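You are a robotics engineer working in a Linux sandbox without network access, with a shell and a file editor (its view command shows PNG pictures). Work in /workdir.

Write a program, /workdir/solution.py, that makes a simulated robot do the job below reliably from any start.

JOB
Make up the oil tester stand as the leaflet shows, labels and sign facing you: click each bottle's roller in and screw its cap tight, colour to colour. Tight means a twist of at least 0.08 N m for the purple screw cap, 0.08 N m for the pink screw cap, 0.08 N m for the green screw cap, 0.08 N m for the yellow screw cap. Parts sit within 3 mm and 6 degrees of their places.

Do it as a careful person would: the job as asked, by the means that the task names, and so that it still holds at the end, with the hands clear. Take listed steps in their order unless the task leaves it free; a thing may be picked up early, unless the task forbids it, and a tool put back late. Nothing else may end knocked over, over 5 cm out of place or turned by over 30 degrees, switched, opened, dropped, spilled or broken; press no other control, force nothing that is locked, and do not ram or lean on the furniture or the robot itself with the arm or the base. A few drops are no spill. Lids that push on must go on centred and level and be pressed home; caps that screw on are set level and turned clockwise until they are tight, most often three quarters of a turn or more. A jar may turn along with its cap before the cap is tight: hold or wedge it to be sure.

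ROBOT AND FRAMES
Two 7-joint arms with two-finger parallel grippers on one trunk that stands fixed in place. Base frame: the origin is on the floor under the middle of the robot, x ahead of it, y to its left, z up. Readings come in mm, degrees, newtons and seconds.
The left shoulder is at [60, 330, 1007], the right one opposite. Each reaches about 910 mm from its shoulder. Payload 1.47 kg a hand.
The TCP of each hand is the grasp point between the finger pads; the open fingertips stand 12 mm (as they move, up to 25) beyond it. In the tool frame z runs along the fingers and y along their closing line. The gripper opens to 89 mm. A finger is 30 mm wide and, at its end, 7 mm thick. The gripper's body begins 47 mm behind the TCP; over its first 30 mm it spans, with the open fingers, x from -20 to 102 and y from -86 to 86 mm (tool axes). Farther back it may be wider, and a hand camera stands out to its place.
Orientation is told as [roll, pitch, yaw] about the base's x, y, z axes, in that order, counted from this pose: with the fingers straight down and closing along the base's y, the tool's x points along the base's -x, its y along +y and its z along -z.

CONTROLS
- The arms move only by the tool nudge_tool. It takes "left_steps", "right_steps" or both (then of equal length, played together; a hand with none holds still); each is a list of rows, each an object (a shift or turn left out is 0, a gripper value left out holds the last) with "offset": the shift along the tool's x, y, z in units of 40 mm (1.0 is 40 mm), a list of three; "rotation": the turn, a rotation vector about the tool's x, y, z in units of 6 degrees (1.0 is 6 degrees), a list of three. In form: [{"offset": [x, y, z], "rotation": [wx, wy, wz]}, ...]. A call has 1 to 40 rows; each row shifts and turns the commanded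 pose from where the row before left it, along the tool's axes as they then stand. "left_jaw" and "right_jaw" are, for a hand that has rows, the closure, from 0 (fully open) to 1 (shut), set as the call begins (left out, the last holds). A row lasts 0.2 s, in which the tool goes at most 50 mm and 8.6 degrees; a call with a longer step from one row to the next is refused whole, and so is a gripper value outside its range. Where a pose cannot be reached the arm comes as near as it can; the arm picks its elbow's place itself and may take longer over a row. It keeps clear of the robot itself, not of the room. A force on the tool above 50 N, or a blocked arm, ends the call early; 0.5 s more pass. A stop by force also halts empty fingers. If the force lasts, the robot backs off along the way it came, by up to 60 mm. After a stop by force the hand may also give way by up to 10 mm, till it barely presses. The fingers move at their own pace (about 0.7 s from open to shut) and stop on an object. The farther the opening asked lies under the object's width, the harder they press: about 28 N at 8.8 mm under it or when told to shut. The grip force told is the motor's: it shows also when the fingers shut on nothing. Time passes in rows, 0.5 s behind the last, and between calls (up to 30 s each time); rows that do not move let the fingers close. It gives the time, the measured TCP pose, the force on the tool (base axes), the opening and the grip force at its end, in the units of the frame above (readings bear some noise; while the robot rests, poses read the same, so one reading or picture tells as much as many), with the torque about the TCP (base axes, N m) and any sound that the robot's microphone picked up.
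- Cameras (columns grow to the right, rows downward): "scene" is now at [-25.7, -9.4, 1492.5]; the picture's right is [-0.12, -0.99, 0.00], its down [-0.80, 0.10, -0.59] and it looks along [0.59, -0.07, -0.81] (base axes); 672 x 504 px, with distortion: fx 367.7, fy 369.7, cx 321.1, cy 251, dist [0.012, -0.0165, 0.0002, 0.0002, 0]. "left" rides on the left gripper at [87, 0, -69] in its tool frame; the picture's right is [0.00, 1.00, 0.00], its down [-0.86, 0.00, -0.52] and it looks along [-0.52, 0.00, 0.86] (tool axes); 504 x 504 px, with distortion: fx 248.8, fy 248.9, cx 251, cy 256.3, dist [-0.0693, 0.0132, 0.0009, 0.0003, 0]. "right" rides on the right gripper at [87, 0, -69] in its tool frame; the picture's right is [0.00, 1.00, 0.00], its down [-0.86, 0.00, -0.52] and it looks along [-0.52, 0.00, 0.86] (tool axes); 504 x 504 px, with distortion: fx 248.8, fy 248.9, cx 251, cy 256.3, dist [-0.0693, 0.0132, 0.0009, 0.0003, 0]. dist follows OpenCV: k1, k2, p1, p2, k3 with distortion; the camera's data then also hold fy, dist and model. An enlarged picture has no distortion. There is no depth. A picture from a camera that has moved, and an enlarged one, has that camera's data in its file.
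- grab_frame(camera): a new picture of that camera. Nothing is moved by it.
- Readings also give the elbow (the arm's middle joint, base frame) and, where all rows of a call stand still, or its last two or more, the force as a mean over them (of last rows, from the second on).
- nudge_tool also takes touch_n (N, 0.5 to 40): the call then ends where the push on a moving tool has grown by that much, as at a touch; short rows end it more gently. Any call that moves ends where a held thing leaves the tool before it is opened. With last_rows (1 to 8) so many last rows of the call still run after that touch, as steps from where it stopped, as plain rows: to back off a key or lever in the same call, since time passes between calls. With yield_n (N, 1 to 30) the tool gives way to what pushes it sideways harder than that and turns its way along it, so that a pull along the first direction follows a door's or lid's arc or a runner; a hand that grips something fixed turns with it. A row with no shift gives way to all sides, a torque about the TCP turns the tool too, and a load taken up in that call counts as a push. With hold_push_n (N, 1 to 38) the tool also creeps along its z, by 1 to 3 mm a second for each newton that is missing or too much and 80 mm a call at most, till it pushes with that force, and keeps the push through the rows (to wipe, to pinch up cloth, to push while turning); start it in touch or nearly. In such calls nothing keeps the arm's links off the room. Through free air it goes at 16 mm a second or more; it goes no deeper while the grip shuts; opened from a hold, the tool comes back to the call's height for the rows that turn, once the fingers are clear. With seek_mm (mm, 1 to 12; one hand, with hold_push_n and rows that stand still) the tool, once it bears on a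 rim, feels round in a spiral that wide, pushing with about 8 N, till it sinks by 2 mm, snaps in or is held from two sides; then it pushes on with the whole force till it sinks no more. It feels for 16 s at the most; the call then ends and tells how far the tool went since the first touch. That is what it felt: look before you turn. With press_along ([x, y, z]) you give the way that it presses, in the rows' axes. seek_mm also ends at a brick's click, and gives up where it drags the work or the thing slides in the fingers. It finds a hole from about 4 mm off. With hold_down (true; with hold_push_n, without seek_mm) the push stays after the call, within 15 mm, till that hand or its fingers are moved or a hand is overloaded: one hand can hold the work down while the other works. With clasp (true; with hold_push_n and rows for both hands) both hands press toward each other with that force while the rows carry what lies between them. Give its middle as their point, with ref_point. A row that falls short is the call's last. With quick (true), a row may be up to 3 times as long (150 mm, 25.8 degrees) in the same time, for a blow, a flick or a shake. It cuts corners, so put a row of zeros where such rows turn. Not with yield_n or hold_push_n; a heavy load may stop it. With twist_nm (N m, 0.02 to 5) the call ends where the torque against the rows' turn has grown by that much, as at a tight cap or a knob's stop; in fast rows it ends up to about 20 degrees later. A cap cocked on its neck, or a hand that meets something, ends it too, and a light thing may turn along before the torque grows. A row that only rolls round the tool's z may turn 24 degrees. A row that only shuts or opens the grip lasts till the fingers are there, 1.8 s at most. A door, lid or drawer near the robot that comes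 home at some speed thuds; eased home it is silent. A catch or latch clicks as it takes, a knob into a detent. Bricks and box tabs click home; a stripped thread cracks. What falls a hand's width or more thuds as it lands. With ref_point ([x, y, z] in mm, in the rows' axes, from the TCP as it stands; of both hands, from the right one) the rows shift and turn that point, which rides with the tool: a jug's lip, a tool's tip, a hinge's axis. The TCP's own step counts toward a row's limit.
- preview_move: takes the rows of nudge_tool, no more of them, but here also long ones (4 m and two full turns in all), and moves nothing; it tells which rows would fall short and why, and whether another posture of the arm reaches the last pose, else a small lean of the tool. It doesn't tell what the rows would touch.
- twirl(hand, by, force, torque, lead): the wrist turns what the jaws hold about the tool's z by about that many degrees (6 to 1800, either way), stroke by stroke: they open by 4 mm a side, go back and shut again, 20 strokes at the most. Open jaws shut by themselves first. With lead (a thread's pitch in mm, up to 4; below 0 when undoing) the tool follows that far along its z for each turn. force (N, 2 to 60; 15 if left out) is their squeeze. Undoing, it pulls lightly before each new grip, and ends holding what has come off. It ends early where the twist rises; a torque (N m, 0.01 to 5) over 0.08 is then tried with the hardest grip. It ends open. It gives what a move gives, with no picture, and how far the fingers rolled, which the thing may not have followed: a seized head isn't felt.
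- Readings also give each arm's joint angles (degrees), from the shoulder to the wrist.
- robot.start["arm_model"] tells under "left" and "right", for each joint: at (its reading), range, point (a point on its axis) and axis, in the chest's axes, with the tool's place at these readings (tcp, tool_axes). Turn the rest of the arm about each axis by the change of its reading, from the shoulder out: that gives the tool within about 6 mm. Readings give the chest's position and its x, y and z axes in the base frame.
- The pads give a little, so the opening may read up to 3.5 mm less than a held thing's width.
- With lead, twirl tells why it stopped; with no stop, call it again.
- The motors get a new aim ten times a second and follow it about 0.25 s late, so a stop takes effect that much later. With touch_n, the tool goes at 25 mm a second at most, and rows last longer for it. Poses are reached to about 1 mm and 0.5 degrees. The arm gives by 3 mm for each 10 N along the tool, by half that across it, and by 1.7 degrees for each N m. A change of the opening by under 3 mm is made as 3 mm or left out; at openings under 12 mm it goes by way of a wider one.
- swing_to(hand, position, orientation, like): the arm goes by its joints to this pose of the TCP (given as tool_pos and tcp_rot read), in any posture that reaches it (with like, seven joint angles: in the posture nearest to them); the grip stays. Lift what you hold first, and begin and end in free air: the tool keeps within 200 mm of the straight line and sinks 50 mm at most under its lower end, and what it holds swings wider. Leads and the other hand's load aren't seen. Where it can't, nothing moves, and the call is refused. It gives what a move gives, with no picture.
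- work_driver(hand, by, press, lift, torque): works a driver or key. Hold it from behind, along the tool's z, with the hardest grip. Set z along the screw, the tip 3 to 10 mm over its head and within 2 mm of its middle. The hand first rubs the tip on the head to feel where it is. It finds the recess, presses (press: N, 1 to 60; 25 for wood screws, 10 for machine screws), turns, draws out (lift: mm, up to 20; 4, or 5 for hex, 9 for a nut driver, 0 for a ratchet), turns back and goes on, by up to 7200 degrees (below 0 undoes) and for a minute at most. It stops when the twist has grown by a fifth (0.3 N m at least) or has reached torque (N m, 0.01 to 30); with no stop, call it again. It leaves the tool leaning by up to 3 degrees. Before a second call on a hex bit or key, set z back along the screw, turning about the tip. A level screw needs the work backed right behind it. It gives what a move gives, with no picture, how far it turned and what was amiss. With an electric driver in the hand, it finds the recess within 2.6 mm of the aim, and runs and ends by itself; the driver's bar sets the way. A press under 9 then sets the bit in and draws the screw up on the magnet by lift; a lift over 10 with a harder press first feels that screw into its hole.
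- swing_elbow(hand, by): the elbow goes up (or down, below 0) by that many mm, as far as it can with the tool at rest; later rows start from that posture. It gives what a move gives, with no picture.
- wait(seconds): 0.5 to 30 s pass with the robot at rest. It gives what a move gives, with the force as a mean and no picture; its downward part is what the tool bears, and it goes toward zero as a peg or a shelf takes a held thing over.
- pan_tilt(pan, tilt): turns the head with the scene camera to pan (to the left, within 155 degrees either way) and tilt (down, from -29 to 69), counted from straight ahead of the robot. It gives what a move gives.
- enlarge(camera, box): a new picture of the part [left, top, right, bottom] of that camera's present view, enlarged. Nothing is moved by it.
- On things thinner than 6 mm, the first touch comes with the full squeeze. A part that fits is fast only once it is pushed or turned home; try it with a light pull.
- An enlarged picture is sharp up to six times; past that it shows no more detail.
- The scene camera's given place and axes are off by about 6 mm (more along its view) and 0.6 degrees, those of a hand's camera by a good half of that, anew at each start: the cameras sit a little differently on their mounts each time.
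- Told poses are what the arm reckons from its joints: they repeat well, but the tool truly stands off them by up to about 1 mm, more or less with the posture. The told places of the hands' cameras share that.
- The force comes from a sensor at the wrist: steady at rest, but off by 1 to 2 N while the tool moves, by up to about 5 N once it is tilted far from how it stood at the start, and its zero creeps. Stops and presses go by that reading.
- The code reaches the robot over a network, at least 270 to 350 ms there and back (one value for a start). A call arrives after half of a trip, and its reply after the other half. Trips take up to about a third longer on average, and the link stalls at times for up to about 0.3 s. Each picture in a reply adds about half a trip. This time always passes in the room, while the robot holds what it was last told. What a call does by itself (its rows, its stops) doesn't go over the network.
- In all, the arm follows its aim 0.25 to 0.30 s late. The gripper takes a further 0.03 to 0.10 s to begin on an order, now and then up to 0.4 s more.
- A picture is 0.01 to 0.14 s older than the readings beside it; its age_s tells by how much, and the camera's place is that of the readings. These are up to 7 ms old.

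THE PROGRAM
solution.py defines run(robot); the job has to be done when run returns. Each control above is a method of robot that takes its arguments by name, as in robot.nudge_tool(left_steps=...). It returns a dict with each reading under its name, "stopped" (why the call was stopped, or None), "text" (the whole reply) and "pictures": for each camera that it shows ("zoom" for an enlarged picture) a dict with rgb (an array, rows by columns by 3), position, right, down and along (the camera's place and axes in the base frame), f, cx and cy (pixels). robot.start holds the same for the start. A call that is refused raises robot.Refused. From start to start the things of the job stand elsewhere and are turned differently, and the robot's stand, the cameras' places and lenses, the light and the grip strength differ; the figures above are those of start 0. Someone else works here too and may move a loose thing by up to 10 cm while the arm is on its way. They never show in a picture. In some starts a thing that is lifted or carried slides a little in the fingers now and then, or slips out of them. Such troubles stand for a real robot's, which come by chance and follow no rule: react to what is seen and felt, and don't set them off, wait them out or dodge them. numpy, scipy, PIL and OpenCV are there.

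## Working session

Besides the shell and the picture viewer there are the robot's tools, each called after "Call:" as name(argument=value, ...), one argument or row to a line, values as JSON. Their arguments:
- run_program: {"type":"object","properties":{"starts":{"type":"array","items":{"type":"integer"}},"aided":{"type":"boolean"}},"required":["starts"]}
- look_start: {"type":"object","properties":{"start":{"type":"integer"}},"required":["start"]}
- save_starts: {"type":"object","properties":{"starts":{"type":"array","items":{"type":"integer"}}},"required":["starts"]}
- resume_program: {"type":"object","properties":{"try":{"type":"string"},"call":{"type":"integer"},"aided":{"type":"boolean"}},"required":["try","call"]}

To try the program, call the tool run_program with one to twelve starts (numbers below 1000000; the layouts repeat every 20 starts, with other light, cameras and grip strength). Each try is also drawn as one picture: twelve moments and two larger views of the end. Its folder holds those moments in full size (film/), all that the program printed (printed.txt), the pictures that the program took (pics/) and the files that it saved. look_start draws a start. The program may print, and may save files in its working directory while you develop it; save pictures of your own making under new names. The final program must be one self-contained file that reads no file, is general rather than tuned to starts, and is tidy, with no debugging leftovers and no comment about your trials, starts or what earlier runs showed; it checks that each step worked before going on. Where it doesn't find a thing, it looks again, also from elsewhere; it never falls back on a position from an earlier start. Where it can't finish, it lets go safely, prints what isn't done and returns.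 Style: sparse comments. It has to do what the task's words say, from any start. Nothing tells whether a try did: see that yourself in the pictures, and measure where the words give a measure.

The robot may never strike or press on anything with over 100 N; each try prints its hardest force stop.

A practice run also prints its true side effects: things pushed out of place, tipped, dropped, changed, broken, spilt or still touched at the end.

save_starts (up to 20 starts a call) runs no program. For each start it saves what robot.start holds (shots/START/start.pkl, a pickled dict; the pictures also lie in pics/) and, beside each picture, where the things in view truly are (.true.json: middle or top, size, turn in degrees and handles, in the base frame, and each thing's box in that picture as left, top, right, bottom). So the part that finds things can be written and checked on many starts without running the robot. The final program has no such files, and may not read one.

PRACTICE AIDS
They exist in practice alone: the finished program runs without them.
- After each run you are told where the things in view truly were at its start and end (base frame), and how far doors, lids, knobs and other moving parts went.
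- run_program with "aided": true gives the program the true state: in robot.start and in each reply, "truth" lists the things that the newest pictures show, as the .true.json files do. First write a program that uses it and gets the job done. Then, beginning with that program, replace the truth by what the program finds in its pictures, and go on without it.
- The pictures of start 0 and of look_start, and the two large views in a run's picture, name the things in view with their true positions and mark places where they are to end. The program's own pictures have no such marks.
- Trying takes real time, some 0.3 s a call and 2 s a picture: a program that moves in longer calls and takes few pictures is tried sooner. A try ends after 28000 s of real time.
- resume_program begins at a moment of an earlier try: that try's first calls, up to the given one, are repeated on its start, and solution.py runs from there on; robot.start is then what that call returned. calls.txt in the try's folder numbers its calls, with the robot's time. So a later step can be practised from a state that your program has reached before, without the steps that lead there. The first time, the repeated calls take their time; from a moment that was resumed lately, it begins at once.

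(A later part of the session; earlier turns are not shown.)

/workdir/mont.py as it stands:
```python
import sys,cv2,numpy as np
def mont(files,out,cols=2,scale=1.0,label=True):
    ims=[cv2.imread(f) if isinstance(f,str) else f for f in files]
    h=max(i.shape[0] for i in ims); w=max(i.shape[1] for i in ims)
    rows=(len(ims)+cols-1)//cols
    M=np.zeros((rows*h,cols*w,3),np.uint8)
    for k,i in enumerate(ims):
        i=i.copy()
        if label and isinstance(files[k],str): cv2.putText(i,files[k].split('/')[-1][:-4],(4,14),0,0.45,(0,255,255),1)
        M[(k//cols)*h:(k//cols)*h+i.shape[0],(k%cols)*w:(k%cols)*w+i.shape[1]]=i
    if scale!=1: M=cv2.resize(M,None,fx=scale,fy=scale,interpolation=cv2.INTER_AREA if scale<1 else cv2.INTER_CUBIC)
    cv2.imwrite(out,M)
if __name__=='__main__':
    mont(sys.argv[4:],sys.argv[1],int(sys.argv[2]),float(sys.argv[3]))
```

```bash
cd /workdir && sed -n 305,356p src/6_job.py; cat src/5_arm.py
```

```text
            return 0, 0, fingertip(kind.width) - deepest / np.cos(np.radians(tilt))

        for arm in self.arms:
            inward = -90 * arm.side
            for spot, cost in self.free_spots(part, arm):
                cost += 500 * (arm.side * (pose.p - self.stand.p)[1] < -100)
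                if abs(wrap(top - inward)) < 40:
                    yield Plan(arm, RAISING_GRIPS[kind], ref(-30), kind.width + 16, (top, -30), (inward, 60), spot, cost)
                foot = spot + kind.width / 2 * UP - kind.middle * heading(inward)
                for (rank, height), tilt, flip, extra in product(enumerate(LYING_GRIPS[kind]), (10, 25, 35), (0, 180), (16, 8)):
                    yaw = wrap(top + flip)
                    if abs(yaw) < 125:
                        yield Plan(arm, height, ref(tilt), kind.width + extra, (yaw, tilt), (wrap(inward + flip), tilt), foot,
                                   200 + cost + 10 * rank + tilt + abs(yaw) / 3 - 3 * extra)

    # ------------------------------------------------------------ carrying

    def take(self, part, plan):
        """Look at the part from close by and grip it; gives the plan as fitted to what was seen."""
        arm, guess = plan.arm, self.loose[part]
        self.use(arm, plan.ref)
        middle = guess(part.kind.middle * UP)
        angles = plan.pick[0], max(plan.pick[1], 15)
        self.travel(arm, arm.under_camera(np.r_[middle[:2], self.board + 141], angles), angles, width=70)
        view = arm.look(middle, 50 if is_upright(guess) else 65)
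        pose = pinpoint(view, part, guess)
        if not pose or not is_there(view, part, pose):
            raise Setback("it has moved")
        turned = Rotation.from_matrix(pose.R @ guess.R.T).as_rotvec(degrees=True)[2]
        plan = replace(plan, pick=(plan.pick[0] + turned, plan.pick[1]))
        point = pose(plan.height * UP)
        over = np.r_[point[:2], max(point[2] + 25, pose(part.kind.body)[:, 2].max() + 20)]
        arm.move((np.r_[point[:2], max(arm.point[2] - 20, over[2])], plan.pick), (over, None), width=plan.opening)
        arm.settle(over)
        if arm.lower(over[2] - point[2], 5, 6):
            raise Setback("the fingers met something")
        arm.settle(point)
        self.close_on(arm, part, pose, plan.tools(pose)[0].inverse() @ pose)
        return plan

    def close_on(self, arm, part, pose, held):
        arm.set_width(0)
        if not max(1.0, part.kind.width - 4) < arm.width < part.kind.width + 2.5:
            raise Setback("the grip missed")
        self.carried, self.held, self.origin = part, held, pose

    def aim(self, arm, goal):
        """The ref point and angles that bring the carried part to this pose."""
        tool = goal @ self.held.inverse()
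        return tool(arm.ref), angles_of(tool.R)

    def check_hold(self, arm, part):


# ---------------------------------------------------------------- the arms

class Setback(Exception):
    """A step went wrong; a new attempt may mend it."""


FINGERS_DOWN = np.diag([-1.0, 1.0, -1.0])
CAMERA_AHEAD = turn("z", 180) @ FINGERS_DOWN
FULL_WIDTH = 88.9
CAMERA_DOWN = 31        # the tilt at which a hand's camera looks straight down


def lean(yaw, tilt, bank=0):
    """Tool axes with the camera on the side of the heading yaw and the fingers tilted toward it."""
    return turn("ZXY", (yaw, bank, -tilt)) @ CAMERA_AHEAD


def angles_of(R):
    yaw, bank, tilt = Rotation.from_matrix(R @ CAMERA_AHEAD.T).as_euler("ZXY", degrees=True)
    return vec(yaw, -tilt, bank)


def hand_boxes(width):
    """The hand as boxes: lower and upper corners in (tool x, |tool y|, tool z)."""
    h, tip = width / 2, fingertip(width)
    return np.array([[(-15, h, tip - 38), (15, h + 7, tip)],
                     [(-10, h, tip - 38), (10, h + 14, tip - 9)],
                     [(-12, h, tip - 50), (12, h + 24, tip - 36)],
                     [(-18, 0, tip - 90), (18, h + 38, tip - 50)],
                     [(-20, 0, -77), (102, 45, -47)],
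                     [(-42, 0, -300), (102, 55, -77)]])


def hand_points(width):
    half = np.vstack([block(*box.T, 35) for box in hand_boxes(width)])
    return np.vstack([half, half * (1, -1, 1)])


def clearance(tool, width, obstacles, ground):
    """The least gap to the obstacles of a hand that comes straight down to this pose."""
    if tool(hand_points(width))[:, 2].min() < ground + 1:
        return -1
    boxes = hand_boxes(width)
    near = obstacles[norm(obstacles - tool.p) < 320]
    points = tool.inverse()(np.vstack([near - height * UP for height in (0, 8, 16, 28, 44, 65, 90)]))
    points[:, 1] = abs(points[:, 1])
    return norm(np.maximum(np.maximum(boxes[:, :1] - points, points - boxes[:, 1:]), 0)).min(initial=100)


class Arm:
    """Moves are told for the point ref of the tool and with the angles of lean()."""

    def __init__(self, robot, hand):
        self.robot, self.hand, self.readings = robot, hand, robot.start
        self.side = 1 if hand == "left" else -1
        self.shoulder = vec(60, 330 * self.side, 1007)
        self.home = vec(560, 330 * self.side, 1000)
        self.ref = np.zeros(3)
        self.heard = ""
        self.lens = View(robot.start["pictures"][hand])
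        self.mount = self.tool.inverse() @ self.lens.eye
        self.correction, self.balance = Pose(), 1.0
        self.sync()

    @property
    def tool(self):
        rpy = self.readings[f"{self.hand}_tcp_rot"]
        return Pose(self.readings[f"{self.hand}_tool_pos"], turn("xyz", rpy) @ FINGERS_DOWN)

    @property
    def width(self):
        return self.readings[f"{self.hand}_gripper_width"]

    @property
    def point(self):
        """Where the ref point is meant to be."""
        return self.tcp + lean(*self.angles) @ self.ref

    @property
    def reached(self):
        return self.tool(self.ref)

    def sync(self):
        self.sent = self.tool
        self.tcp, self.angles = self.sent.p, angles_of(self.sent.R)

    def stretch(self, tool):
        """Distance from shoulder to wrist that a tool pose needs; the arm ends at about 645."""
        span = tool(-247 * UP) - self.shoulder
        along = span @ tool.R[:, 2]
        return np.hypot(along, np.sqrt(span @ span - along ** 2) - 76)

    def row(self, tcp, angles):
        # The robot rounds each row, so the remainder is carried into the next.
        offset = np.round(self.sent.inverse()(tcp), 1)
        rotation = np.round(Rotation.from_matrix(self.sent.R.T @ lean(*angles)).as_rotvec(degrees=True), 1)
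        self.sent = self.sent @ Pose(offset, Rotation.from_rotvec(rotation, degrees=True).as_matrix())
        return {"offset": (offset / 40).tolist(), "rotation": (rotation / 6).tolist()}

    def push(self, *way, width=None, step=35.0, swing=7.0, rest=0, **stops):
        """Follow (point, angles) pairs, where None keeps either; true if a touch or twist ended it."""
        point, angles = self.point, self.angles
        path = []
        for to_point, to_angles in way:
            to_point = point if to_point is None else to_point
            to_angles = angles if to_angles is None else np.r_[to_angles, 0][:3]
            n = int(np.ceil(max(norm(to_point - point) / step, norm(to_angles - angles) / swing, 1)))
            path += zip(np.linspace(point, to_point, n + 1)[1:], np.linspace(angles, to_angles, n + 1)[1:])
            point, angles = to_point, to_angles
        path = [(p - lean(*a) @ self.ref, a) for p, a in path + [(point, angles)] * rest]
        jaw = {} if width is None else {f"{self.hand}_jaw": float(np.clip(1 - width / FULL_WIDTH, 0, 1))}
        for first in range(0, len(path), 40):
            piece, origin = path[first:first + 40], self.tcp
            rows = [self.row(*pose) for pose in piece]
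            try:
                self.readings = self.robot.nudge_tool(**{f"{self.hand}_steps": rows}, **jaw, **stops)
            except self.robot.Refused as refusal:
                self.sync()
                raise Setback(f"a move was refused: {refusal}")
            self.heard += str(self.readings.get("heard") or "")
            self.tcp, self.angles = piece[-1]
            stop = self.readings["stopped"]
            if stop:
                travel, angles = self.tcp - origin, self.angles
                self.sync()
                if "row's line" in stop:
                    self.tcp, self.angles = origin + travel * ((self.tcp - origin) @ travel) / (travel @ travel), angles
                    self.sent = Pose(self.tcp, lean(*angles))
                elif "torque grew" not in stop:
                    raise Setback(stop)
                return True
        return False

    def move(self, *way, **options):
        """Like push, through free air, and sure to have arrived."""
        self.push(*way, rest=1, **options)
        goal = self.point, self.angles
        for again in (True, False):
            if norm(self.reached - goal[0]) < 4 and norm(wrap(angles_of(self.tool.R) - goal[1])) < 3:
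                return
            self.sync()
            if again:
                self.push(goal, rest=1)
        raise Setback(f"the {self.hand} arm can't reach")

    def settle(self, point):
        for _ in range(3):
            miss = point - self.reached
            if norm(miss[:2]) < 0.3 and abs(miss[2]) < 0.6:
                break
            self.push((self.point + miss, None), rest=1)

    def lower(self, depth, step, touch, axis=UP):
        """Go down by this much at most; true if a touch ended it."""
        return self.push((self.point - depth * axis, None), step=step, rest=1, touch_n=touch)

    def rise(self, height, **options):
        self.move((self.point + height * UP, None), **options)

    def set_width(self, width):
        self.push(width=width, rest=4)

    def unfold(self):
        """Go to the home pose in the posture that the work is planned for."""
        orientation = Rotation.from_matrix(lean(0, 15) @ FINGERS_DOWN).as_euler("xyz", degrees=True)
        self.readings = self.robot.swing_to(hand=self.hand, position=self.home.tolist(), orientation=orientation.tolist(),
                                            like=[0, 0, 0, 115, 0, 45, 0])
        self.sync()

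    def park(self):
        """Go home; the elbow, which wanders as the arm works, is set right there."""
        self.ref = np.zeros(3)
        if norm(self.point - self.home) > 5:
            self.push((np.r_[self.point[:2], max(self.point[2], self.home[2] - 60)], None), (self.home, (0, 15)), rest=1)
            self.unfold()

    def picture(self, box):
        reply = self.robot.enlarge(camera=self.hand, box=[int(b) for b in box])
        return View(reply["pictures"]["zoom"], self.correction, self.balance)

    def look(self, point, half):
        """An enlarged picture that shows so many mm to each side of a point."""
        self.lens.eye = self.tool @ self.mount @ self.correction
        size = self.lens.rgb.shape[0]
        half = np.clip(half * self.lens.scale(point), size / 12, size / 2)
        centre = np.clip(self.lens.project(point), half, size - half)
        return self.picture([*(centre - half), *(centre + half)])

    def under_camera(self, point, angles):
        """Where the ref point is, at this point's height, when the camera is straight over it."""
        return point - (lean(*angles) @ (self.mount.p - self.ref)) * (1, 1, 0)

    def calibrate(self):
        """Find how the camera truly sits from the look of the fingers; true if that worked."""
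        self.correction, pictures = Pose(), []
        for width in (FULL_WIDTH, 26.7):
            self.set_width(width)
            pictures += [(self.look(self.tool((5, k * (width / 2 + 6), 0)), 28), self.width, k) for k in (1, -1)]
        self.mount = self.tool.inverse() @ pictures[-1][0].eye
        self.correction, share = camera_correction(pictures, self.mount)
        return share > 0.7
```

```bash
cd /workdir && cat src/1_geometry.py src/2_pictures.py src/3_calib.py
```

```text
"""Make up the oil tester stand: bottles, rollers, caps, scent strip holder, sign."""
from collections import Counter
from contextlib import suppress
from dataclasses import dataclass, replace
from functools import cached_property
from itertools import product

import cv2
import numpy as np
from scipy.spatial.distance import cdist
from scipy.spatial.transform import Rotation

# Lengths are in mm, angles in degrees, forces in N.

# ---------------------------------------------------------------- geometry

UP = np.array([0.0, 0.0, 1.0])


def vec(*values):
    return np.array(values, float)


def norm(v):
    return np.linalg.norm(v, axis=-1)


def wrap(angle, period=360):
    return (angle + period / 2) % period - period / 2


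def turn(axis, angle):
    return Rotation.from_euler(axis, angle, degrees=True).as_matrix()


def heading(yaw):
    return turn("z", yaw)[:, 0]


def bearing(v):
    return float(np.degrees(np.arctan2(v[1], v[0])))


def grid(*axes):
    return np.array(list(product(*axes)), float)


def steps(reach, step):
    return np.arange(-reach, reach + step / 2, step)


class Pose:
    def __init__(self, p=(0, 0, 0), R=np.eye(3)):
        self.p, self.R = np.array(p, float), R

    def __call__(self, points):
        return np.asarray(points, float) @ self.R.T + self.p

    def __matmul__(self, other):
        return Pose(self(other.p), self.R @ other.R)

    def inverse(self):
        return Pose(-self.p @ self.R, self.R.T)

    def shifted(self, offset):
        return Pose(self.p + offset, self.R)

    @property
    def yaw(self):
        return bearing(self.R[:, 0])


def line(a, b, n):
    """Edge samples: n pairs of a point and one a little farther along."""
    a, b = vec(*a), vec(*b)
    points = np.linspace(a, b, n)
    return np.stack([points, points + 0.1 * (b - a) / norm(b - a)], 1)


def rectangle(x, y, z, half_x, half_y, spacing=3.0, corner=1.5):
    sides = []
    for k in (1, -1):
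        ends = k * vec(half_x - corner, half_y - corner)
        sides.append(line((-ends[0], -k * half_y, 0), (ends[0], -k * half_y, 0), int(2 * half_x / spacing)))
        sides.append(line((k * half_x, -ends[1], 0), (k * half_x, ends[1], 0), int(2 * half_y / spacing)))
    return np.vstack(sides) + vec(x, y, z)


def ring(radius, z, n=16):
    angles = np.arange(n) * 2 * np.pi / n
    return np.c_[radius * np.cos(angles), radius * np.sin(angles), np.full(n, z)]


def circle(radius, z, n=48):
    points = ring(radius, z, n)
    return np.stack([points, points + 0.1 * np.cross(UP, points) / radius], 1)


def block(xs, ys, zs, spacing):
    """Points that fill a box."""
    return grid(*(np.linspace(a, b, int(np.ceil((b - a) / spacing)) + 1) for a, b in (xs, ys, zs)))


# ---------------------------------------------------------------- pictures

def ramp(x, zero, one):
    return np.clip((x - zero) / (one - zero), 0, 1)


def sample(image, uv, border=cv2.BORDER_REPLICATE):
    flat = np.float32(uv).reshape(-1, 2)
    maps = np.pad(flat, ((0, -len(flat) % 1024), (0, 0))).reshape(-1, 1024, 2)
    values = cv2.remap(image, maps, None, cv2.INTER_LINEAR, borderMode=border)
    return values.reshape(-1, *image.shape[2:])[:len(flat)].reshape(*uv.shape[:-1], *image.shape[2:])


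class View:
    """An enlarged (pinhole) picture with the pose of its camera."""

    def __init__(self, picture, correction=Pose(), balance=1.0):
        axes = np.c_[picture["right"], picture["down"], picture["along"]]
        self.eye = Pose(picture["position"], Rotation.from_matrix(axes).as_matrix()) @ correction
        self.f, self.centre = picture["f"], vec(picture["cx"], picture["cy"])
        self.rgb = cv2.GaussianBlur(np.float32(picture["rgb"] * balance), (0, 0), 0.8)

    def project(self, points):
        q = (points - self.eye.p) @ self.eye.R
        return self.centre + self.f * q[..., :2] / np.maximum(q[..., 2:], 1)

    def unproject(self, uv, z):
        ray = self.eye.R @ np.r_[(uv - self.centre) / self.f, 1]
        return self.eye.p + ray * (z - self.eye.p[2]) / ray[2]

    def scale(self, point):
        return self.f / ((point - self.eye.p) @ self.eye.R[:, 2])

    def shows(self, uv, margin=3):
        return np.all((uv > margin) & (uv < vec(*self.rgb.shape[1::-1]) - 1 - margin), -1)

    @cached_property
    def tone(self):
        return np.sqrt(self.rgb) * 16

    @cached_property
    def shades(self):
        """For each shade, how well each pixel shows it (0 to 1)."""
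        hue, saturation, value = cv2.split(cv2.cvtColor(self.rgb / 255, cv2.COLOR_RGB2HSV))
        small = cv2.resize(np.uint8(np.clip(value, 0.02, 1) * 255), None, fx=0.25, fy=0.25, interpolation=cv2.INTER_AREA)
        surroundings = cv2.medianBlur(small, min(int(self.f / 8) | 1, 125)) / np.float32(255)
        light = value / cv2.resize(surroundings, value.shape[::-1])
        grain = self.f / 160
        detail = cv2.GaussianBlur(abs(light - cv2.GaussianBlur(light, (0, 0), grain)), (0, 0), grain)

        def near(centre, full, none):
            return ramp(abs(wrap(hue - centre)), none, full)

        shades = {
            "purple": near(275, 35, 60) * ramp(saturation, 0.08, 0.2),
            "pink": near(350, 20, 32) * ramp(saturation, 0.15, 0.27) * ramp(light, 0.45, 0.6),
            "green": near(125, 45, 60) * ramp(saturation, 0.15, 0.28),
            "yellow": near(48, 8, 13) * ramp(saturation, 0.52, 0.66),
            "busy": ramp(detail, 0.02, 0.06) * ramp(saturation, 0.5, 0.35),
            "blank": ramp(detail, 0.05, 0.02) * ramp(saturation, 0.3, 0.22) * ramp(light, 0.6, 1.0),
        }
        dark = np.maximum(near(10, 25, 38) * ramp(light, 0.66, 0.48), ramp(light, 0.36, 0.26))
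        shades["glass"] = dark * (1 - shades["purple"]) * (1 - shades["green"]) * (1 - shades["yellow"])
        return shades

    def explain(self, points):
        """Play down the pixels that the hull of these points accounts for."""
        mask = np.zeros(self.rgb.shape[:2], np.uint8)
        cv2.fillConvexPoly(mask, cv2.convexHull(np.int32(self.project(points).clip(-9999, 9999).round())), 1)
        mask = cv2.dilate(mask, np.ones((5, 5), np.uint8)) > 0
        for shade in self.shades.values():
            shade[mask] = np.minimum(shade[mask], 0.25)


def find_edges(image, uv, normals, reach):
    """Offset and strength of the best edge along each normal; in a one-channel image only rising ones count."""
    offsets = steps(np.ceil(reach) + 1, 0.5)
    along = normals[:, ::-1] * vec(-1, 1)
    spots = uv[:, None, None] + offsets[:, None, None] * normals[:, None, None] + vec(-2, 0, 2)[:, None] * along[:, None, None]
    profile = sample(image, spots).mean(2)
    slope = profile[:, 2:] - profile[:, :-2]
    slope, offsets = slope if image.ndim == 2 else norm(slope), offsets[1:-1]
    inner = slope[:, 1:-1]
    peaks = np.where((inner >= slope[:, :-2]) & (inner >= slope[:, 2:]), inner, 0)
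    best = np.argmax(peaks * np.exp(-0.5 * (offsets[1:-1] / reach) ** 2), 1)
    rows = np.arange(len(best))
    before, top, after = slope[rows, best], slope[rows, best + 1], slope[rows, best + 2]
    fine = 0.25 * (after - before) / np.maximum(2 * top - before - after, 1e-3)
    return offsets[best + 1] + np.clip(fine, -0.5, 0.5), peaks[rows, best]


def project_edges(view, edges):
    uv = view.project(edges)
    along = uv[:, 1] - uv[:, 0]
    return uv[:, 0], along[:, ::-1] * vec(-1, 1) / np.maximum(norm(along), 1e-9)[:, None]


def fit_edges(shots, pose, spread, reaches, faintest=4.0):
    """Move a pose till its edges lie on those in the pictures; also tell the share that do.

    Each shot is (view, image, edges); spread gives how far each shift and turn may be off.
    """
    start, x = pose, np.zeros(6)
    prior = np.diag(1 / np.maximum(spread, 1e-4) ** 2)

    def moved(x):
        return Pose(start.p + x[:3], Rotation.from_rotvec(x[3:], degrees=True).as_matrix() @ start.R)

    for reach in reaches:
        slopes, gaps, count = [], [], 0
        for view, image, edges in shots:
            edges = edges(view, pose) if callable(edges) else edges
            uv, normals = project_edges(view, pose(edges))
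            scale = view.scale(pose(edges[:, 0].mean(0)))
            offset, strength = find_edges(image, uv, normals, max(1.5, reach * scale))
            shown = view.shows(uv)
            keep = shown & (strength > faintest)
            count += shown.sum()
            nudged = [view.project(moved(x + 0.01 * e)(edges[:, 0])) for e in np.eye(6)]
            slopes.append(np.stack([((n - uv) * normals).sum(1) / 0.01 for n in nudged], 1)[keep] / scale)
            gaps.append(offset[keep] / scale)
        slopes, gaps, change = np.vstack(slopes), np.concatenate(gaps), np.zeros(6)
        for width in (1.0, 0.6, 0.35, 0.25, 0.25):
            weighted = slopes.T / (1 + ((gaps - slopes @ change) / (width * reach)) ** 2) / 0.3 ** 2
            change = np.linalg.solve(weighted @ slopes + prior, weighted @ gaps - prior @ x)
        x = x + change
        pose = moved(x)
    return pose, np.sum(abs(gaps - slopes @ change) < 0.7 * reaches[-1]) / max(count, 1)


def best_shift(shots, pose, shifts):
    """The shift of a pose that lays its edges on the strongest edges in the pictures."""
    total = 0
    for view, image, edges in shots:
        edges = pose(edges(view, pose) if callable(edges) else edges)
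        normals = project_edges(view, edges)[1] * max(1.0, 0.4 * view.scale(edges[:, 0].mean(0)))
        uv = view.project(edges[:, 0] + shifts[:, None])
        rise = sample(image, uv + normals) - sample(image, uv - normals)
        total = total + np.tanh((rise if image.ndim == 2 else norm(rise)) / 20).sum(1)
    return pose.shifted(shifts[np.argmax(total)])


# ---------------------------------------------------------------- hand camera

# Outline of a finger: ends of each edge as (tool x, outward from the pad, tool z from the tip) and its samples.
FINGER_EDGES = (
    ((10, 0, -1.56), (-10, 0, -1.56), 14),
    ((-14.54, 0, -7), (-14.54, 0, -22), 12),
    ((15.96, 6.88, -18), (15.96, 6.88, -5), 14),
    ((15.53, 6, -2.26), (15.53, 3, -2.26), 5),
    ((7.88, 13.86, -30), (7.88, 13.86, -13), 12),
)


def fingertip(width):
    """How far the fingertips stand beyond the TCP at this opening."""
    return np.sqrt(55 ** 2 - (width / 2 - 9) ** 2) - 29.9


def finger_edges(width, side):
    edges = [line(a, b, n) if side > 0 else line(b, a, n) for a, b, n in FINGER_EDGES]
    return (np.vstack(edges) + vec(0, width / 2, fingertip(width))) * vec(1, side, 1)


def camera_correction(pictures, mount):
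    """How the camera truly sits, from (view, opening, side) pictures of the fingers."""
    shots = []
    for view, width, side in pictures:
        view.eye = Pose()
        shots.append((view, view.tone.mean(2), mount.inverse()(finger_edges(width, side))))
    pose = best_shift(shots, Pose(), grid(steps(9, 0.75), steps(9, 0.75), steps(12, 1.5)))
    pose, share = fit_edges(shots, pose, vec(4, 4, 6, 0.3, 0.3, 0.3), (2, 1.2, 0.8, 0.5, 0.4, 0.4))
    return pose.inverse(), share


# ---------------------------------------------------------------- the stand

# The stand's frame lies in the middle of its top, x away from the robot.
COLOURS = ("purple", "pink", "green", "yellow")
STAND_HEIGHT = 30
BOARD_HEIGHT = 9
PATCH = {colour: vec(-44, 115 - 58 * k, 0) for k, colour in enumerate(COLOURS)}
SOCKET = {colour: vec(-18, 115 - 58 * k, -20) for k, colour in enumerate(COLOURS)}
HOLE = vec(-5, -118, -14)
SLOT = vec(40, 28, -16)
PATCH_EDGES = np.vstack([rectangle(*p, 6, 15) for p in PATCH.values()])
SOCKET_EDGES = {colour: rectangle(x, y, -2, 13.5, 13.5) for colour, (x, y, _) in SOCKET.items()}
HOLE_EDGES = circle(16, -2, 40) + HOLE * (1, 1, 0)
SLOT_EDGES = rectangle(*SLOT[:2], -2, 1.5, 61.4, 4, 1.3)
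STAND_BODY = block((-55, 55), (-150, 150), (-STAND_HEIGHT, 0), 10)


def white_balance(view, stand):
    """Gains that give the stand's four colour patches their usual mean colour."""
    spots = [stand(p + grid(steps(3, 3), steps(9, 3), [0])) for p in PATCH.values()]
    return vec(118, 100, 82) / np.mean([np.median(sample(view.rgb, view.project(s)), 0) for s in spots], 0)


def fit_stand(view, guess, doubt, filled=()):
    """The stand's pose near a guess whose height is in this much doubt; filled sockets don't count."""
    edges = [PATCH_EDGES, HOLE_EDGES, *(e for colour, e in SOCKET_EDGES.items() if colour not in filled)]
    edges = np.vstack(edges if filled else edges + [SLOT_EDGES])
    return fit_edges([(view, view.tone, edges)], guess, vec(5, 5, doubt, 0, 0, 3), (2.5, 1.5, 0.8, 0.8))


def find_stand(view, level=None, filled=()):
    """The stand's pose from its purple and green patches, or None."""
    def blobs(colour):
        _, _, stats, centres = cv2.connectedComponentsWithStats(np.uint8(view.shades[colour] > 0.5))
        return [view.unproject(c, view.eye.p[2] - 1) - view.eye.p for c in centres[1:][stats[1:, 4] > 20]]

    best, best_share = None, 0.4
    for purple, green in product(blobs("purple"), blobs("green")):
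        depth = norm(PATCH["purple"] - PATCH["green"]) / max(norm(purple - green), 1e-6)
        yaw = wrap(bearing(purple - green) - 90)
        if 100 < depth < 1000 and abs(yaw) < 50:
            R = turn("z", yaw)
            depth, doubt = (view.eye.p[2] - level, 0) if level else (depth, 5)
            pose, share = fit_stand(view, Pose(view.eye.p + depth * purple - R @ PATCH["purple"], R), doubt, filled)
            if share > best_share:
                best, best_share = pose, share
    return best
```

```bash
cd /workdir && cat src/4_parts.py; cat dev/hooks.py dev/lib.py dev/hist.py; cat build.sh
```

```text
# ---------------------------------------------------------------- the parts

# A part's frame lies in the middle of its foot, z along its axis; its print faces -x.

def tube(radius, low, high, spacing):
    """Points with their normals, six numbers each."""
    rows = [np.c_[ring(radius, z, 16), ring(1, 0, 16)] for z in np.arange(low + spacing / 2, high, spacing)]
    return np.vstack(rows)


def disc(inner, outer, z, spacing):
    points = grid(steps(outer, spacing), steps(outer, spacing), [z])
    points = points[(norm(points[:, :2]) >= inner) & (norm(points[:, :2]) < outer - 0.5)]
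    return np.c_[points, np.tile(UP, (len(points), 1))]


def bottle_faces(quarters, heights):
    face = grid([-13], (-8, 0, 8), heights, [-1], [0], [0]).reshape(-1, 2, 3)
    return np.vstack([(face @ turn("z", 90 * k).T).reshape(-1, 6) for k in quarters])


def card(ys, zs):
    return grid([-1], ys, zs, [-1], [0], [0])


def crescent():
    points = card(steps(14, 2), 50 + steps(14, 2))
    return points[(norm(points[:, 1:3] - (0, 50)) < 13.5) & (norm(points[:, 1:3] - (-6.5, 51.5)) > 13.7)]


def sign_print():
    """The sign's rim, both flanks of its border line and the back of its moon, as edges that rise toward the card."""
    frames = [rectangle(0, 0, 0, 60, 62.5, 4, 3), rectangle(0, 0, 0, 55.2, 57.7, 4, 4), rectangle(0, 0, 0, 56.8, 59.3, 4, 4)[:, ::-1]]
    moon = circle(14.5, 0, 40)[:, ::-1] - vec(0, 12.5, 0)
    flat = np.vstack(frames + [moon[moon[:, 0, 0] > -2]])
    edges = np.stack([np.full(flat.shape[:2], -1.0), flat[..., 0], flat[..., 1] + 62.5], -1)
    return edges[edges[:, 0, 2] > 20]


@dataclass(frozen=True, eq=False)
class Kind:
    name: str
    width: float
    middle: float
    outline: np.ndarray     # corners of what the shades cover
    body: np.ndarray        # points that must not be hit
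    skin: dict              # shade -> points with normals; "own" is the part's colour
    rims: np.ndarray        # edges that show from above
    sides: int = 1          # how many turns about its axis look different
    rest: float = 0         # height of its foot over the ground as it is laid out
    least_seen: float = 0.03

    def silhouette(self, view, pose):
        hull = cv2.convexHull(np.float32(view.project(pose(self.outline))), returnPoints=False)[:, 0]
        pairs = zip(self.outline[hull], self.outline[np.roll(hull, 1)])
        return np.vstack([line(a + (b - a) / 8, b - (b - a) / 8, 2 + int(norm(b - a) / 2.5)) for a, b in pairs])

    def edges(self, view, pose):
        return np.vstack([self.silhouette(view, pose), self.rims])


SHOULDER_EDGES = rectangle(0, 0, 59.5, 12.75, 12.75, 2, 3)
BOTTLE = Kind(
    "bottle", 26, 36, np.vstack([grid((-12.75, 12.75), (-12.75, 12.75), (0.5, 59.5)), ring(8.2, 75.5)]),
    np.vstack([block((-13, 13), (-13, 13), (0, 62), 9), ring(8.5, 76, 8)]),
    {"glass": np.vstack([bottle_faces([0], (3, 10, 17)), bottle_faces((1, 2, 3), range(3, 45, 7)),
                         disc(0, 15, 60, 6), tube(8.2, 60, 76, 16), disc(0, 8.5, 76, 5)]),
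     "own": np.vstack([bottle_faces([0], (24, 29, 48, 55)), bottle_faces((1, 2, 3), (49, 55))])},
    np.vstack([SHOULDER_EDGES, circle(8.2, 75.5, 32), circle(6, 76, 24)]), sides=24)
ROLLER = Kind(
    "roller", 14.8, 13, np.vstack([ring(7.3, 8.5), ring(7.3, 18), ring(5.8, 20.8)]),
    np.vstack([ring(5.5, 0, 6), ring(7.4, 8, 8), ring(7.4, 17, 8), [(0, 0, 23)]]),
    {"own": np.vstack([tube(7.3, 8.5, 18, 3.2), disc(5.2, 7.4, 19, 1.8)])},
    np.vstack([circle(7.2, 18, 32), circle(5, 20, 32)]), rest=4)
CAP = Kind(
    "cap", 23, 17, np.vstack([ring(11.6, 0), ring(11.6, 32.3)]),
    np.vstack([ring(11.5, z, 10) for z in (0, 11, 22, 33.5)]),
    {"own": np.vstack([tube(11.3, 0, 33.5, 5.6), disc(0, 11.3, 33.5, 4.5)])}, circle(10.4, 34))
HOLDER = Kind(
    "holder", 30, 25, np.vstack([ring(15.2, 0), ring(15.2, 50)]),
    np.vstack([ring(15, z, 10) for z in (0, 12, 25, 38, 50, 65, 79)]),
    {"own": np.vstack([tube(15, 0, 50, 7), disc(11, 15, 50, 3)]), "busy": np.vstack([tube(7, 56, 77, 7), disc(0, 8, 75, 4)])},
    circle(15.1, 50, 64))
SIGN = Kind(
    "sign", 2, 50, crescent()[:, :3], block((0, 0), (-60, 60), (0, 125), 10),
    {"own": crescent(), "busy": np.vstack([card((-56, 56), range(25, 120, 10)), card(steps(30, 12), (80, 97))]),
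     "blank": card((-44, -26, 26, 44), (30, 48, 66))}, sign_print(), sides=36, rest=2, least_seen=0.3)


@dataclass(frozen=True)
class Part:
    kind: Kind
    colour: str

    def __str__(self):
        return self.kind.name if self.kind in (HOLDER, SIGN) else f"{self.colour} {self.kind.name}"


# ---------------------------------------------------------------- finding them

COMPASS = ring(1, 0, 12)[:, :2]


def likeness(views, part, spots, turns):
    """How well the part explains the pictures, for each pair of a foot position and an orientation."""
    keys = [part.colour if key == "own" else key for key in part.kind.skin]
    hits, weights = np.zeros((2, len(keys) + 1, len(spots)))
    for view in views:
        def place(points):
            return spots[:, None] + points @ turns.transpose(0, 2, 1)

        def count(k, image, uv, weight):
            weight = weight * view.shows(uv)
            hits[k] += (sample(image, uv) * weight).sum(1)
            weights[k] += weight.sum(1)

        toward = np.einsum("ni,nij->nj", view.eye.p - spots - part.kind.middle * turns[:, :, 2], turns)
        toward /= norm(toward)[:, None]
        for k, (key, skin) in enumerate(zip(keys, part.kind.skin.values())):
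            count(k, view.shades[key], view.project(place(skin[:, :3])), np.maximum(toward @ skin[:, 3:].T, 0))
        corners = view.project(place(part.kind.outline))
        halo = np.take_along_axis(corners, np.argmax(corners @ COMPASS.T, 1)[..., None], 1)
        halo += COMPASS * (1 + 2 * view.scale(spots))[:, None, None]
        halo = np.hstack([halo, (halo + np.roll(halo, 1, 1)) / 2])
        count(-1, np.max([view.shades[key] for key in keys if key not in ("busy", "blank")], 0), halo, 1.0)
    shares = (hits[:-1] + 0.4) / (weights[:-1] + 0.5)
    in_view = weights[:-1].sum(0) > part.kind.least_seen * sum(map(len, part.kind.skin.values()))
    return in_view * shares.prod(0) ** (1 / len(keys)) - hits[-1] / (weights[-1] + 1)


def is_upright(pose):
    return pose.R[2, 2] > 0.7


def polish(views, part, pose, strides=(4, 2, 1), heights=(0,)):
    """Slide and turn a pose on its ground to where it explains the pictures best."""
    moves = grid((0, -1, 1), (0, -1, 1), (0, -1, 1) if part.kind.sides > 1 or not is_upright(pose) else [0], heights)
    for stride in strides:
        for _ in range(5):
            turns = turn("z", 2 * stride * moves[:, 2]).reshape(-1, 3, 3) @ pose.R
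            middles = pose(part.kind.middle * UP) + np.c_[stride * moves[:, :2], stride * moves[:, 3]]
            spots = middles - part.kind.middle * turns[:, :, 2]
            scores = likeness(views, part, spots, turns)
            best = np.argmax(scores)
            pose = Pose(spots[best], turns[best])
            if best == 0:
                break
    return pose, scores[best]


def postures(kind):
    """For standing and lying: the height of the middle over the ground, and the orientations."""
    yield kind.rest + kind.middle, np.array([turn("z", 360 * k / kind.sides) for k in range(kind.sides)])
    if kind is not SIGN:
        rolls = (0, 90, 180, 270) if kind is BOTTLE else (0,)
        yield kind.width / 2, np.array([turn("ZYZ", (yaw, 90, roll)) for yaw in range(0, 360, 20) for roll in rolls])


def search(views, part, ground, last=None):
    """The likeliest pose of a part, near its last one or on the given ground points, and its likeness."""
    kind, found = part.kind, [polish(views, part, last, (2, 1)) if last else (None, 0.0)]
    coloured = vec(0, kind.skin["own"][:, 1].mean(), kind.middle)
    for height, turns in postures(kind):
        middles = ground + height * UP
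        seen, covered = np.zeros((2, len(middles)))
        for view in views:
            shade = np.maximum(view.shades[part.colour], view.shades["glass"] * (kind is BOTTLE))
            uv = view.project(middles)
            seen += view.shows(uv)
            covered += view.shows(uv) * sample(cv2.GaussianBlur(shade, (0, 0), view.f / 80), uv)
        cover = covered / np.maximum(seen, 1)
        order = np.argsort(-cover)[:max(90, 6000 // len(turns))]
        middles = middles[order[cover[order] > 0.15]]
        if len(middles):
            every = np.tile(turns, (len(middles), 1, 1))
            spots = np.repeat(middles, len(turns), 0) - every @ coloured
            scores = likeness(views, part, spots, every)
            found += [polish(views, part, Pose(spots[k], every[k])) for k in np.argsort(-scores)[:3] if scores[k] > 0.3]
    return max(found, key=lambda f: f[1])


def pinpoint(view, part, guess, reach=6):
    """A part's exact pose from a close picture taken over it, or None if it isn't there."""
    kind, upright = part.kind, is_upright(guess)
    edges = kind.silhouette if not upright else SHOULDER_EDGES if kind is BOTTLE else kind.edges
    shots = [(view, view.tone, edges)]
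    pose = best_shift(shots, guess, grid(steps(reach, 0.5), steps(reach, 0.5), [0]))
    pose, share = fit_edges(shots, pose, vec(2, 2, 1, 0, 0, 6 * (kind is BOTTLE or not upright)), (2, 1.2, 0.7, 0.5))
    return Pose(np.r_[pose.p[:2], guess.p[2]], pose.R) if share > 0.45 else None


def is_there(view, part, pose):
    return likeness([view], part, pose.p[None], pose.R[None])[0] > 0.3


def follow_slide(view, part, held, grip, down):
    """A held part's pose, all in the tool's frame: as it was, slid and swung about the grip, or None."""
    kind, found = part.kind, []
    for drop, swing in product(range(0, int(0.8 * kind.middle), 3), (0, -8, 8, -16, 16, -24, 24)):
        guess = Pose(grip, turn("y", swing)) @ Pose(drop * down - grip) @ held
        pose, share = fit_edges([(view, view.tone, kind.edges)], guess, vec(2, 0.7, 2.5, 0, 3, 0), (1.2, 0.8, 0.5, 0.4))
        uv, normals = project_edges(view, pose(kind.edges(view, pose)))
        normals *= 0.3 * view.scale(pose(kind.middle * UP))
        contrast = np.tanh(norm(sample(view.tone, uv + normals) - sample(view.tone, uv - normals)) / 20).mean()
        shift = pose(kind.middle * UP) - held(kind.middle * UP)
        swung = norm(pose.R[:, 2] - held.R[:, 2]) > np.radians(4)
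        if swung or norm(shift) > 3:
            found.append((contrast - (1 + swung) * 1.5 / kind.middle, share, pose if swung else held.shifted(shift)))
        else:
            found.append((contrast, share, held.shifted(0.6 * (shift - down * (shift @ down)))))
    _, share, pose = max(found, key=lambda f: f[0])
    return pose if share > 0.5 else None


def fit_sign(view, guesses, spread):
    shots = [(view, view.tone[..., 2], SIGN.rims)]
    pose, share = max((fit_edges(shots, g, spread, (2, 1.2, 0.7, 0.5)) for g in guesses), key=lambda f: f[1])
    return pose if share > 0.5 else None


# ======== dev hooks
import pickle, time, traceback
np.set_printoptions(precision=1, suppress=True, linewidth=200)
DEV = dict(n=0, tag='', job=None, truth=None, log=open('log.txt', 'w'), moves=open('moves.txt', 'w'))
def L(*a): print(*a, file=DEV['log'], flush=True)
class Spy:
    def __init__(s, r): s._r = r; s.start = r.start; s.Refused = r.Refused; s.calls = 0; s.t = 0
    def __getattr__(s, name):
        def f(**kw):
            s.calls += 1; r = getattr(s._r, name)(**kw); s.t = r.get('t', s.t)
            if name == 'enlarge':
                import sys
                fr = sys._getframe(1); names = []
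                while fr and len(names) < 5: names.append(fr.f_code.co_name); fr = fr.f_back
                tag = next(n for n in names if n not in ('picture', 'look', 'look_down', '<listcomp>'))
                d = dict(r['pictures']['zoom']); d['cam'] = kw['camera']; d['truth'] = r.get('truth'); DEV['truth'] = r.get('truth'); DEV['n'] += 1
                for a in DEV['job'].arms:
                    if a.hand == kw['camera']: d.update(corr=(a.correction.p, a.correction.R), mount=(a.mount.p, a.mount.R), balance=a.balance, state={k: v for k, v in a.readings.items() if k.startswith(a.hand)})
                j = DEV['job']; d['stand'] = j.stand and (j.stand.p, j.stand.R); d['held'] = j.held and (j.held.p, j.held.R)
                d['rgb'] = cv2.imencode('.png', d['rgb'])[1]
                pickle.dump(d, open('%03d_%s_%s.pkl' % (DEV['n'], DEV['tag'], tag), 'wb'))
            if name in ('nudge_tool', 'swing_to', 'swing_elbow'):
                import sys
                fr = sys._getframe(1); names = []
                while fr and len(names) < 7: names.append(fr.f_code.co_name); fr = fr.f_back
                for a in DEV['job'].arms:
                    h = a.hand
                    if h + '_steps' in kw or kw.get('hand') == h:
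                        T = Pose(r[h + '_tool_pos'], turn('xyz', r[h + '_tcp_rot']) @ FINGERS_DOWN); I = lambda x: vec(*x).round().astype(int)
                        print('c%d' % s.calls, h[0], DEV['tag'], '<'.join(n for n in names if n not in ('w', 'push', 'attempt', 'run')), T.p, I(angles_of(T.R)), 'S%.0f' % a.stretch(T), 'J', I(r[h + '_joint angles']), 'E', I(r[h + '_elbow']), 'w', r[h + '_gripper_width'], file=DEV['moves'], flush=True)
            if name == 'nudge_tool' and (r['stopped'] or r.get('heard')):
                h = 'left' if 'left_steps' in kw else 'right'
                L('   c%d t%.0f' % (s.calls, s.t), h[0], r[h + '_tool_pos'], r[h + '_tcp_rot'], 'F', r[h + '_force'], 'w', r[h + '_gripper_width'], (r['stopped'] or '')[:70], r.get('heard') or '')
            return r
        return f
def fmt(x):
    if isinstance(x, Pose): return f'P{x.p} yaw{x.yaw:.1f} axis{x.R[:, 2] * 57.3}'
    if isinstance(x, Plan): return f'plan {x.arm.hand} h{x.height} pick{vec(*x.pick)} place{vec(*x.place)} spot{x.spot} open{x.opening}'
    if isinstance(x, tuple): return ' '.join(fmt(y) for y in x)
    if isinstance(x, float): return f'{x:.2f}'
    return '' if isinstance(x, (View, list)) else str(x)
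def spy(owner, name, extra=None):
    g = globals(); f = g[name] if owner is None else getattr(owner, name)
    def w(*a, **k):
        try: r = f(*a, **k)
        except Setback as e:
            L(f'  {name} SETBACK {e}')
            if name in ('fit', 'put_up_sign') and owner: DEV.setdefault('sb', []).append(f'[{DEV["tag"]} p{DEV["n"]}: {str(e).split("): ")[-1][:22]}]')
            raise
        L(f'  {name} c{DEV["job"].robot.calls} p{DEV["n"]}', fmt(r), extra(*a) if extra else ''); return r
    if owner is None: g[name] = w
    else: setattr(owner, name, w)
for n in ('pinpoint', 'is_there', 'fit_sign'): spy(None, n)
spy(None, 'follow_slide', lambda v, p, e, *r: 'exp ' + fmt(e))
spy(Job, 'resume'); spy(Job, 'inspect')
for n in ('locate', 'choose', 'fit', 'put_up_sign', 'sight_place', 'screw', 'click', 'rearrange', 'find_label', 'find_opening'): spy(Job, n)
spy(Job, 'seat', lambda j, a, p, g, *r: f'rest {(a.tool @ j.held).p - g.p}')
spy(Job, 'survey', lambda j, *a: {str(p)[:2] + p.kind.name[0].upper(): q.p.round().astype(int).tolist() + ([] if is_upright(q) else ['L']) for p, q in j.loose.items()})
spy(Arm, 'calibrate', lambda a: fmt(a.correction))
_attempt = Job.attempt
def attempt(self, part):
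    DEV['tag'] = str(part).replace(' ', '-'); L('==', part, 't', self.robot.t, 'stand', fmt(self.stand)); return _attempt(self, part)
Job.attempt = attempt
def run(robot):
    t = time.time(); robot = Spy(robot); job = DEV['job'] = Job(robot)
    try: (globals().get('dev_main') or Job.run)(job)
    except Exception: print(traceback.format_exc()[-700:])
    print(*DEV.get('sb', [])[:7], '...%d' % len(DEV['sb']) if len(DEV.get('sb', [])) > 7 else '', f'end t{robot.t:.0f} calls {robot.calls} pics {DEV["n"]} real {time.time() - t:.0f}')
import glob,pickle,sys,time,os
import numpy as np
np.set_printoptions(precision=2,suppress=True,linewidth=200)
for _f in sorted(glob.glob('/workdir/src/*.py')): exec(compile(open(_f).read(),_f,'exec'),globals())
def load(f): return pickle.load(open(f,'rb'))
def files(run,pat,h=None): return [f for f in sorted(glob.glob(f'{run}/*_{pat}.pkl')) if h is None or load(f)['cam']==h]
def tool_of(d):
    h=d['cam'];s=d['state'];return Pose(s[h+'_tool_pos'],Rotation.from_euler('xyz',s[h+'_tcp_rot'],degrees=True).as_matrix()@np.diag([-1.,1,-1]))
RUNS=sorted(glob.glob('/workdir/runs/028_*'))
def dots(im,uv,col=(0,255,255),z=1,r=1):
    for u in np.reshape(uv,(-1,2)): cv2.circle(im,tuple(((u+.5)*z-.5).round().astype(int)),r,col,-1)
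def bgr(v,z=1,g=0.7): return cv2.resize((255*np.clip(v.rgb[:,:,::-1]/255.,0,1)**g).astype(np.uint8),None,fx=z,fy=z,interpolation=cv2.INTER_CUBIC)
sys.path.insert(0,'/workdir')
from mont import mont
def tr(d,name):
    for t in d['truth'] or []:
        if name in t['name']: return t
def cal(run,h):
    c=load('/workdir/dev/cal2.pkl')[run,h];return Pose(c[0],c[1]),Pose(c[2],c[3])
def view(f,**k):
    d=load(f);v=View(d,cal(os.path.dirname(f),d['cam'])[0],**k);v.d=d;return v
_B={}
def bview(f):
    d=load(f);k=(os.path.dirname(f),d['cam'])
    if k not in _B: _B[k]=white_balance(view(files(k[0],'stand',k[1])[0]),Pose((737,10,779)))
    return view(f,balance=_B[k])
def shadeim(v):
    C={'purple':(255,0,150),'pink':(180,120,255),'green':(0,200,0),'yellow':(0,220,255),'glass':(0,0,200),'pale':(255,255,255)}
    return np.uint8(np.clip(sum(v.shades[k][...,None]*np.array(c) for k,c in C.items()),0,255))
BOT={'purple':'calm','pink':'love','green':'luck','yellow':'joy'}
def tname(p): return BOT[p.colour] if p.kind is BOTTLE else p.colour+' screw' if p.kind is CAP else p.colour+' roller' if p.kind is ROLLER else p.kind.name
HC={'bottle':38,'cap':16.7,'roller':11.4,'holder':39.4,'sign':62.5}
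KIND={k.name:k for k in(BOTTLE,ROLLER,CAP,HOLDER,SIGN)}
def centred(v,kind):
    T=[t for t in v.d['truth'] if kind in t['name']]
    return min(T,key=lambda t:norm(v.project(vec(*t['centre']))-252)) if T else None
def tpose(t,kind):
    z=t['foot_top_z'][0];return Pose((t['centre'][0],t['centre'][1],z),turn('z',t['yaw']+90 if kind in('bottle','sign') else 0))
def pv(f):
    d=load(f);d['rgb']=cv2.imdecode(d['rgb'],cv2.IMREAD_UNCHANGED)
    v=View(d,Pose(*d['corr']) if 'corr' in d else Pose(),d.get('balance',1.0));v.d=d;v.stand=d['stand'] and Pose(*d['stand']);return v
def pic(run,n): return pv(glob.glob(f'/workdir/runs/{run}*/{n:03d}_*.pkl')[0])
def shadeim(v):
    C={'purple':(255,0,150),'pink':(180,120,255),'green':(0,200,0),'yellow':(0,220,255),'glass':(0,0,200),'busy':(200,200,0),'blank':(70,70,70)}
    return np.uint8(np.clip(sum(v.shades[k][...,None]*np.array(c) for k,c in C.items()),0,255))
from lib import *
# hist.py run name... : truth history of things
run=sys.argv[1];last={}
for f in sorted(glob.glob(f'/workdir/runs/{run}*/*.pkl')):
    d=load(f)
    for name in sys.argv[2:]:
        t=tr(d,name)
        if t:
            s=([int(x) for x in t['centre']],int(t['yaw']),t['tilt'])
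            if name not in last or norm(vec(*s[0])-last[name][0])>1.5 or abs(s[2]-last[name][2])>1: print(f.split('/')[-1][:-4],name,*s, ('est %s'%d['stand'][0]) if name=='stand' else '');last[name]=s
#!/bin/bash
# build.sh            -> final program;  build.sh dev [extra files] -> with dev hooks
cd /workdir
if [ "$1" = dev ]; then shift; cat src/*.py dev/hooks.py "$@" > solution.py; else cat src/*.py > solution.py; fi
python3 -m py_compile solution.py && wc -l solution.py
```

```bash
cd /workdir/runs && ls | tail -8; grep -n -A40 '== sign' 033_start0/log.txt | cut -c1-190 | head -70
```

```text
031_start8
031_start9
032_start2
032_start9
033_start0
033_start2
033_start3
033_start8
241:== sign t 1426.2 stand P[741.    8.7 778.6] yaw-0.4 axis[ 0.   0.  57.3]
242-  survey c658 p99   {'siS': [816, 254, 751]}
243-  locate c658 p99 P[815.7 253.7 750.6] yaw-2.0 axis[ 0.   0.  57.3] 
244-  fit_sign c660 p100 P[810.4 254.  751. ] yaw-0.2 axis[ 4.7 -0.  57.1] 
245-  put_up_sign SETBACK the grip missed
246:== sign t 1469.9 stand P[740.5   7.  778.6] yaw-0.3 axis[ 0.   0.  57.3]
247-  survey c673 p102   {'siS': [814, 253, 751]}
248-  locate c673 p102 P[813.9 253.  750.6] yaw-0.0 axis[ 0.   0.  57.3] 
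249-  fit_sign c675 p103 P[810.8 253.7 751.2] yaw-0.1 axis[ 1.8 -0.  57.3] 
250-  fit_sign c689 p104 P[783.2  34.7 805.3] yaw-0.0 axis[-5.7  0.3 57. ] 
251-   c695 t1527 l [768.3, 17.1, 901.8] [-7.1, 44.5, 84.8] F [0.4, -1.0, -0.6] w 2.1 stopped in row 15 (left hand): the force on the tool changed by as muc 
252-  seat c695 p104 None rest [-0.  -0.4 -0.9]
253-  fit_sign c699 p105 P[780.7  35.3 763.4] yaw-0.2 axis[-5.2 -0.  57.1] 
254-   c707 t1555 l [776.1, 103.1, 897.4] [-2.6, 55.1, 87.4] F [0.8, -1.2, -0.9] w 2.1 stopped in row 8 (left hand): the force on the tool changed by as much 
255-  fit_sign c711 p106 P[780.2  35.1 763.6] yaw-0.2 axis[-2.  -0.1 57.3] 
256-   c719 t1584 l [776.1, 102.7, 896.6] [-2.4, 55.2, 87.6] F [0.7, -1.1, -1.1] w 2.1 stopped in row 8 (left hand): the force on the tool changed by as much 
257-  fit_sign c723 p107 P[780.1  35.5 763.7] yaw-0.2 axis[-2.  -0.1 57.3] 
258-  put_up_sign c723 p107 True 
```

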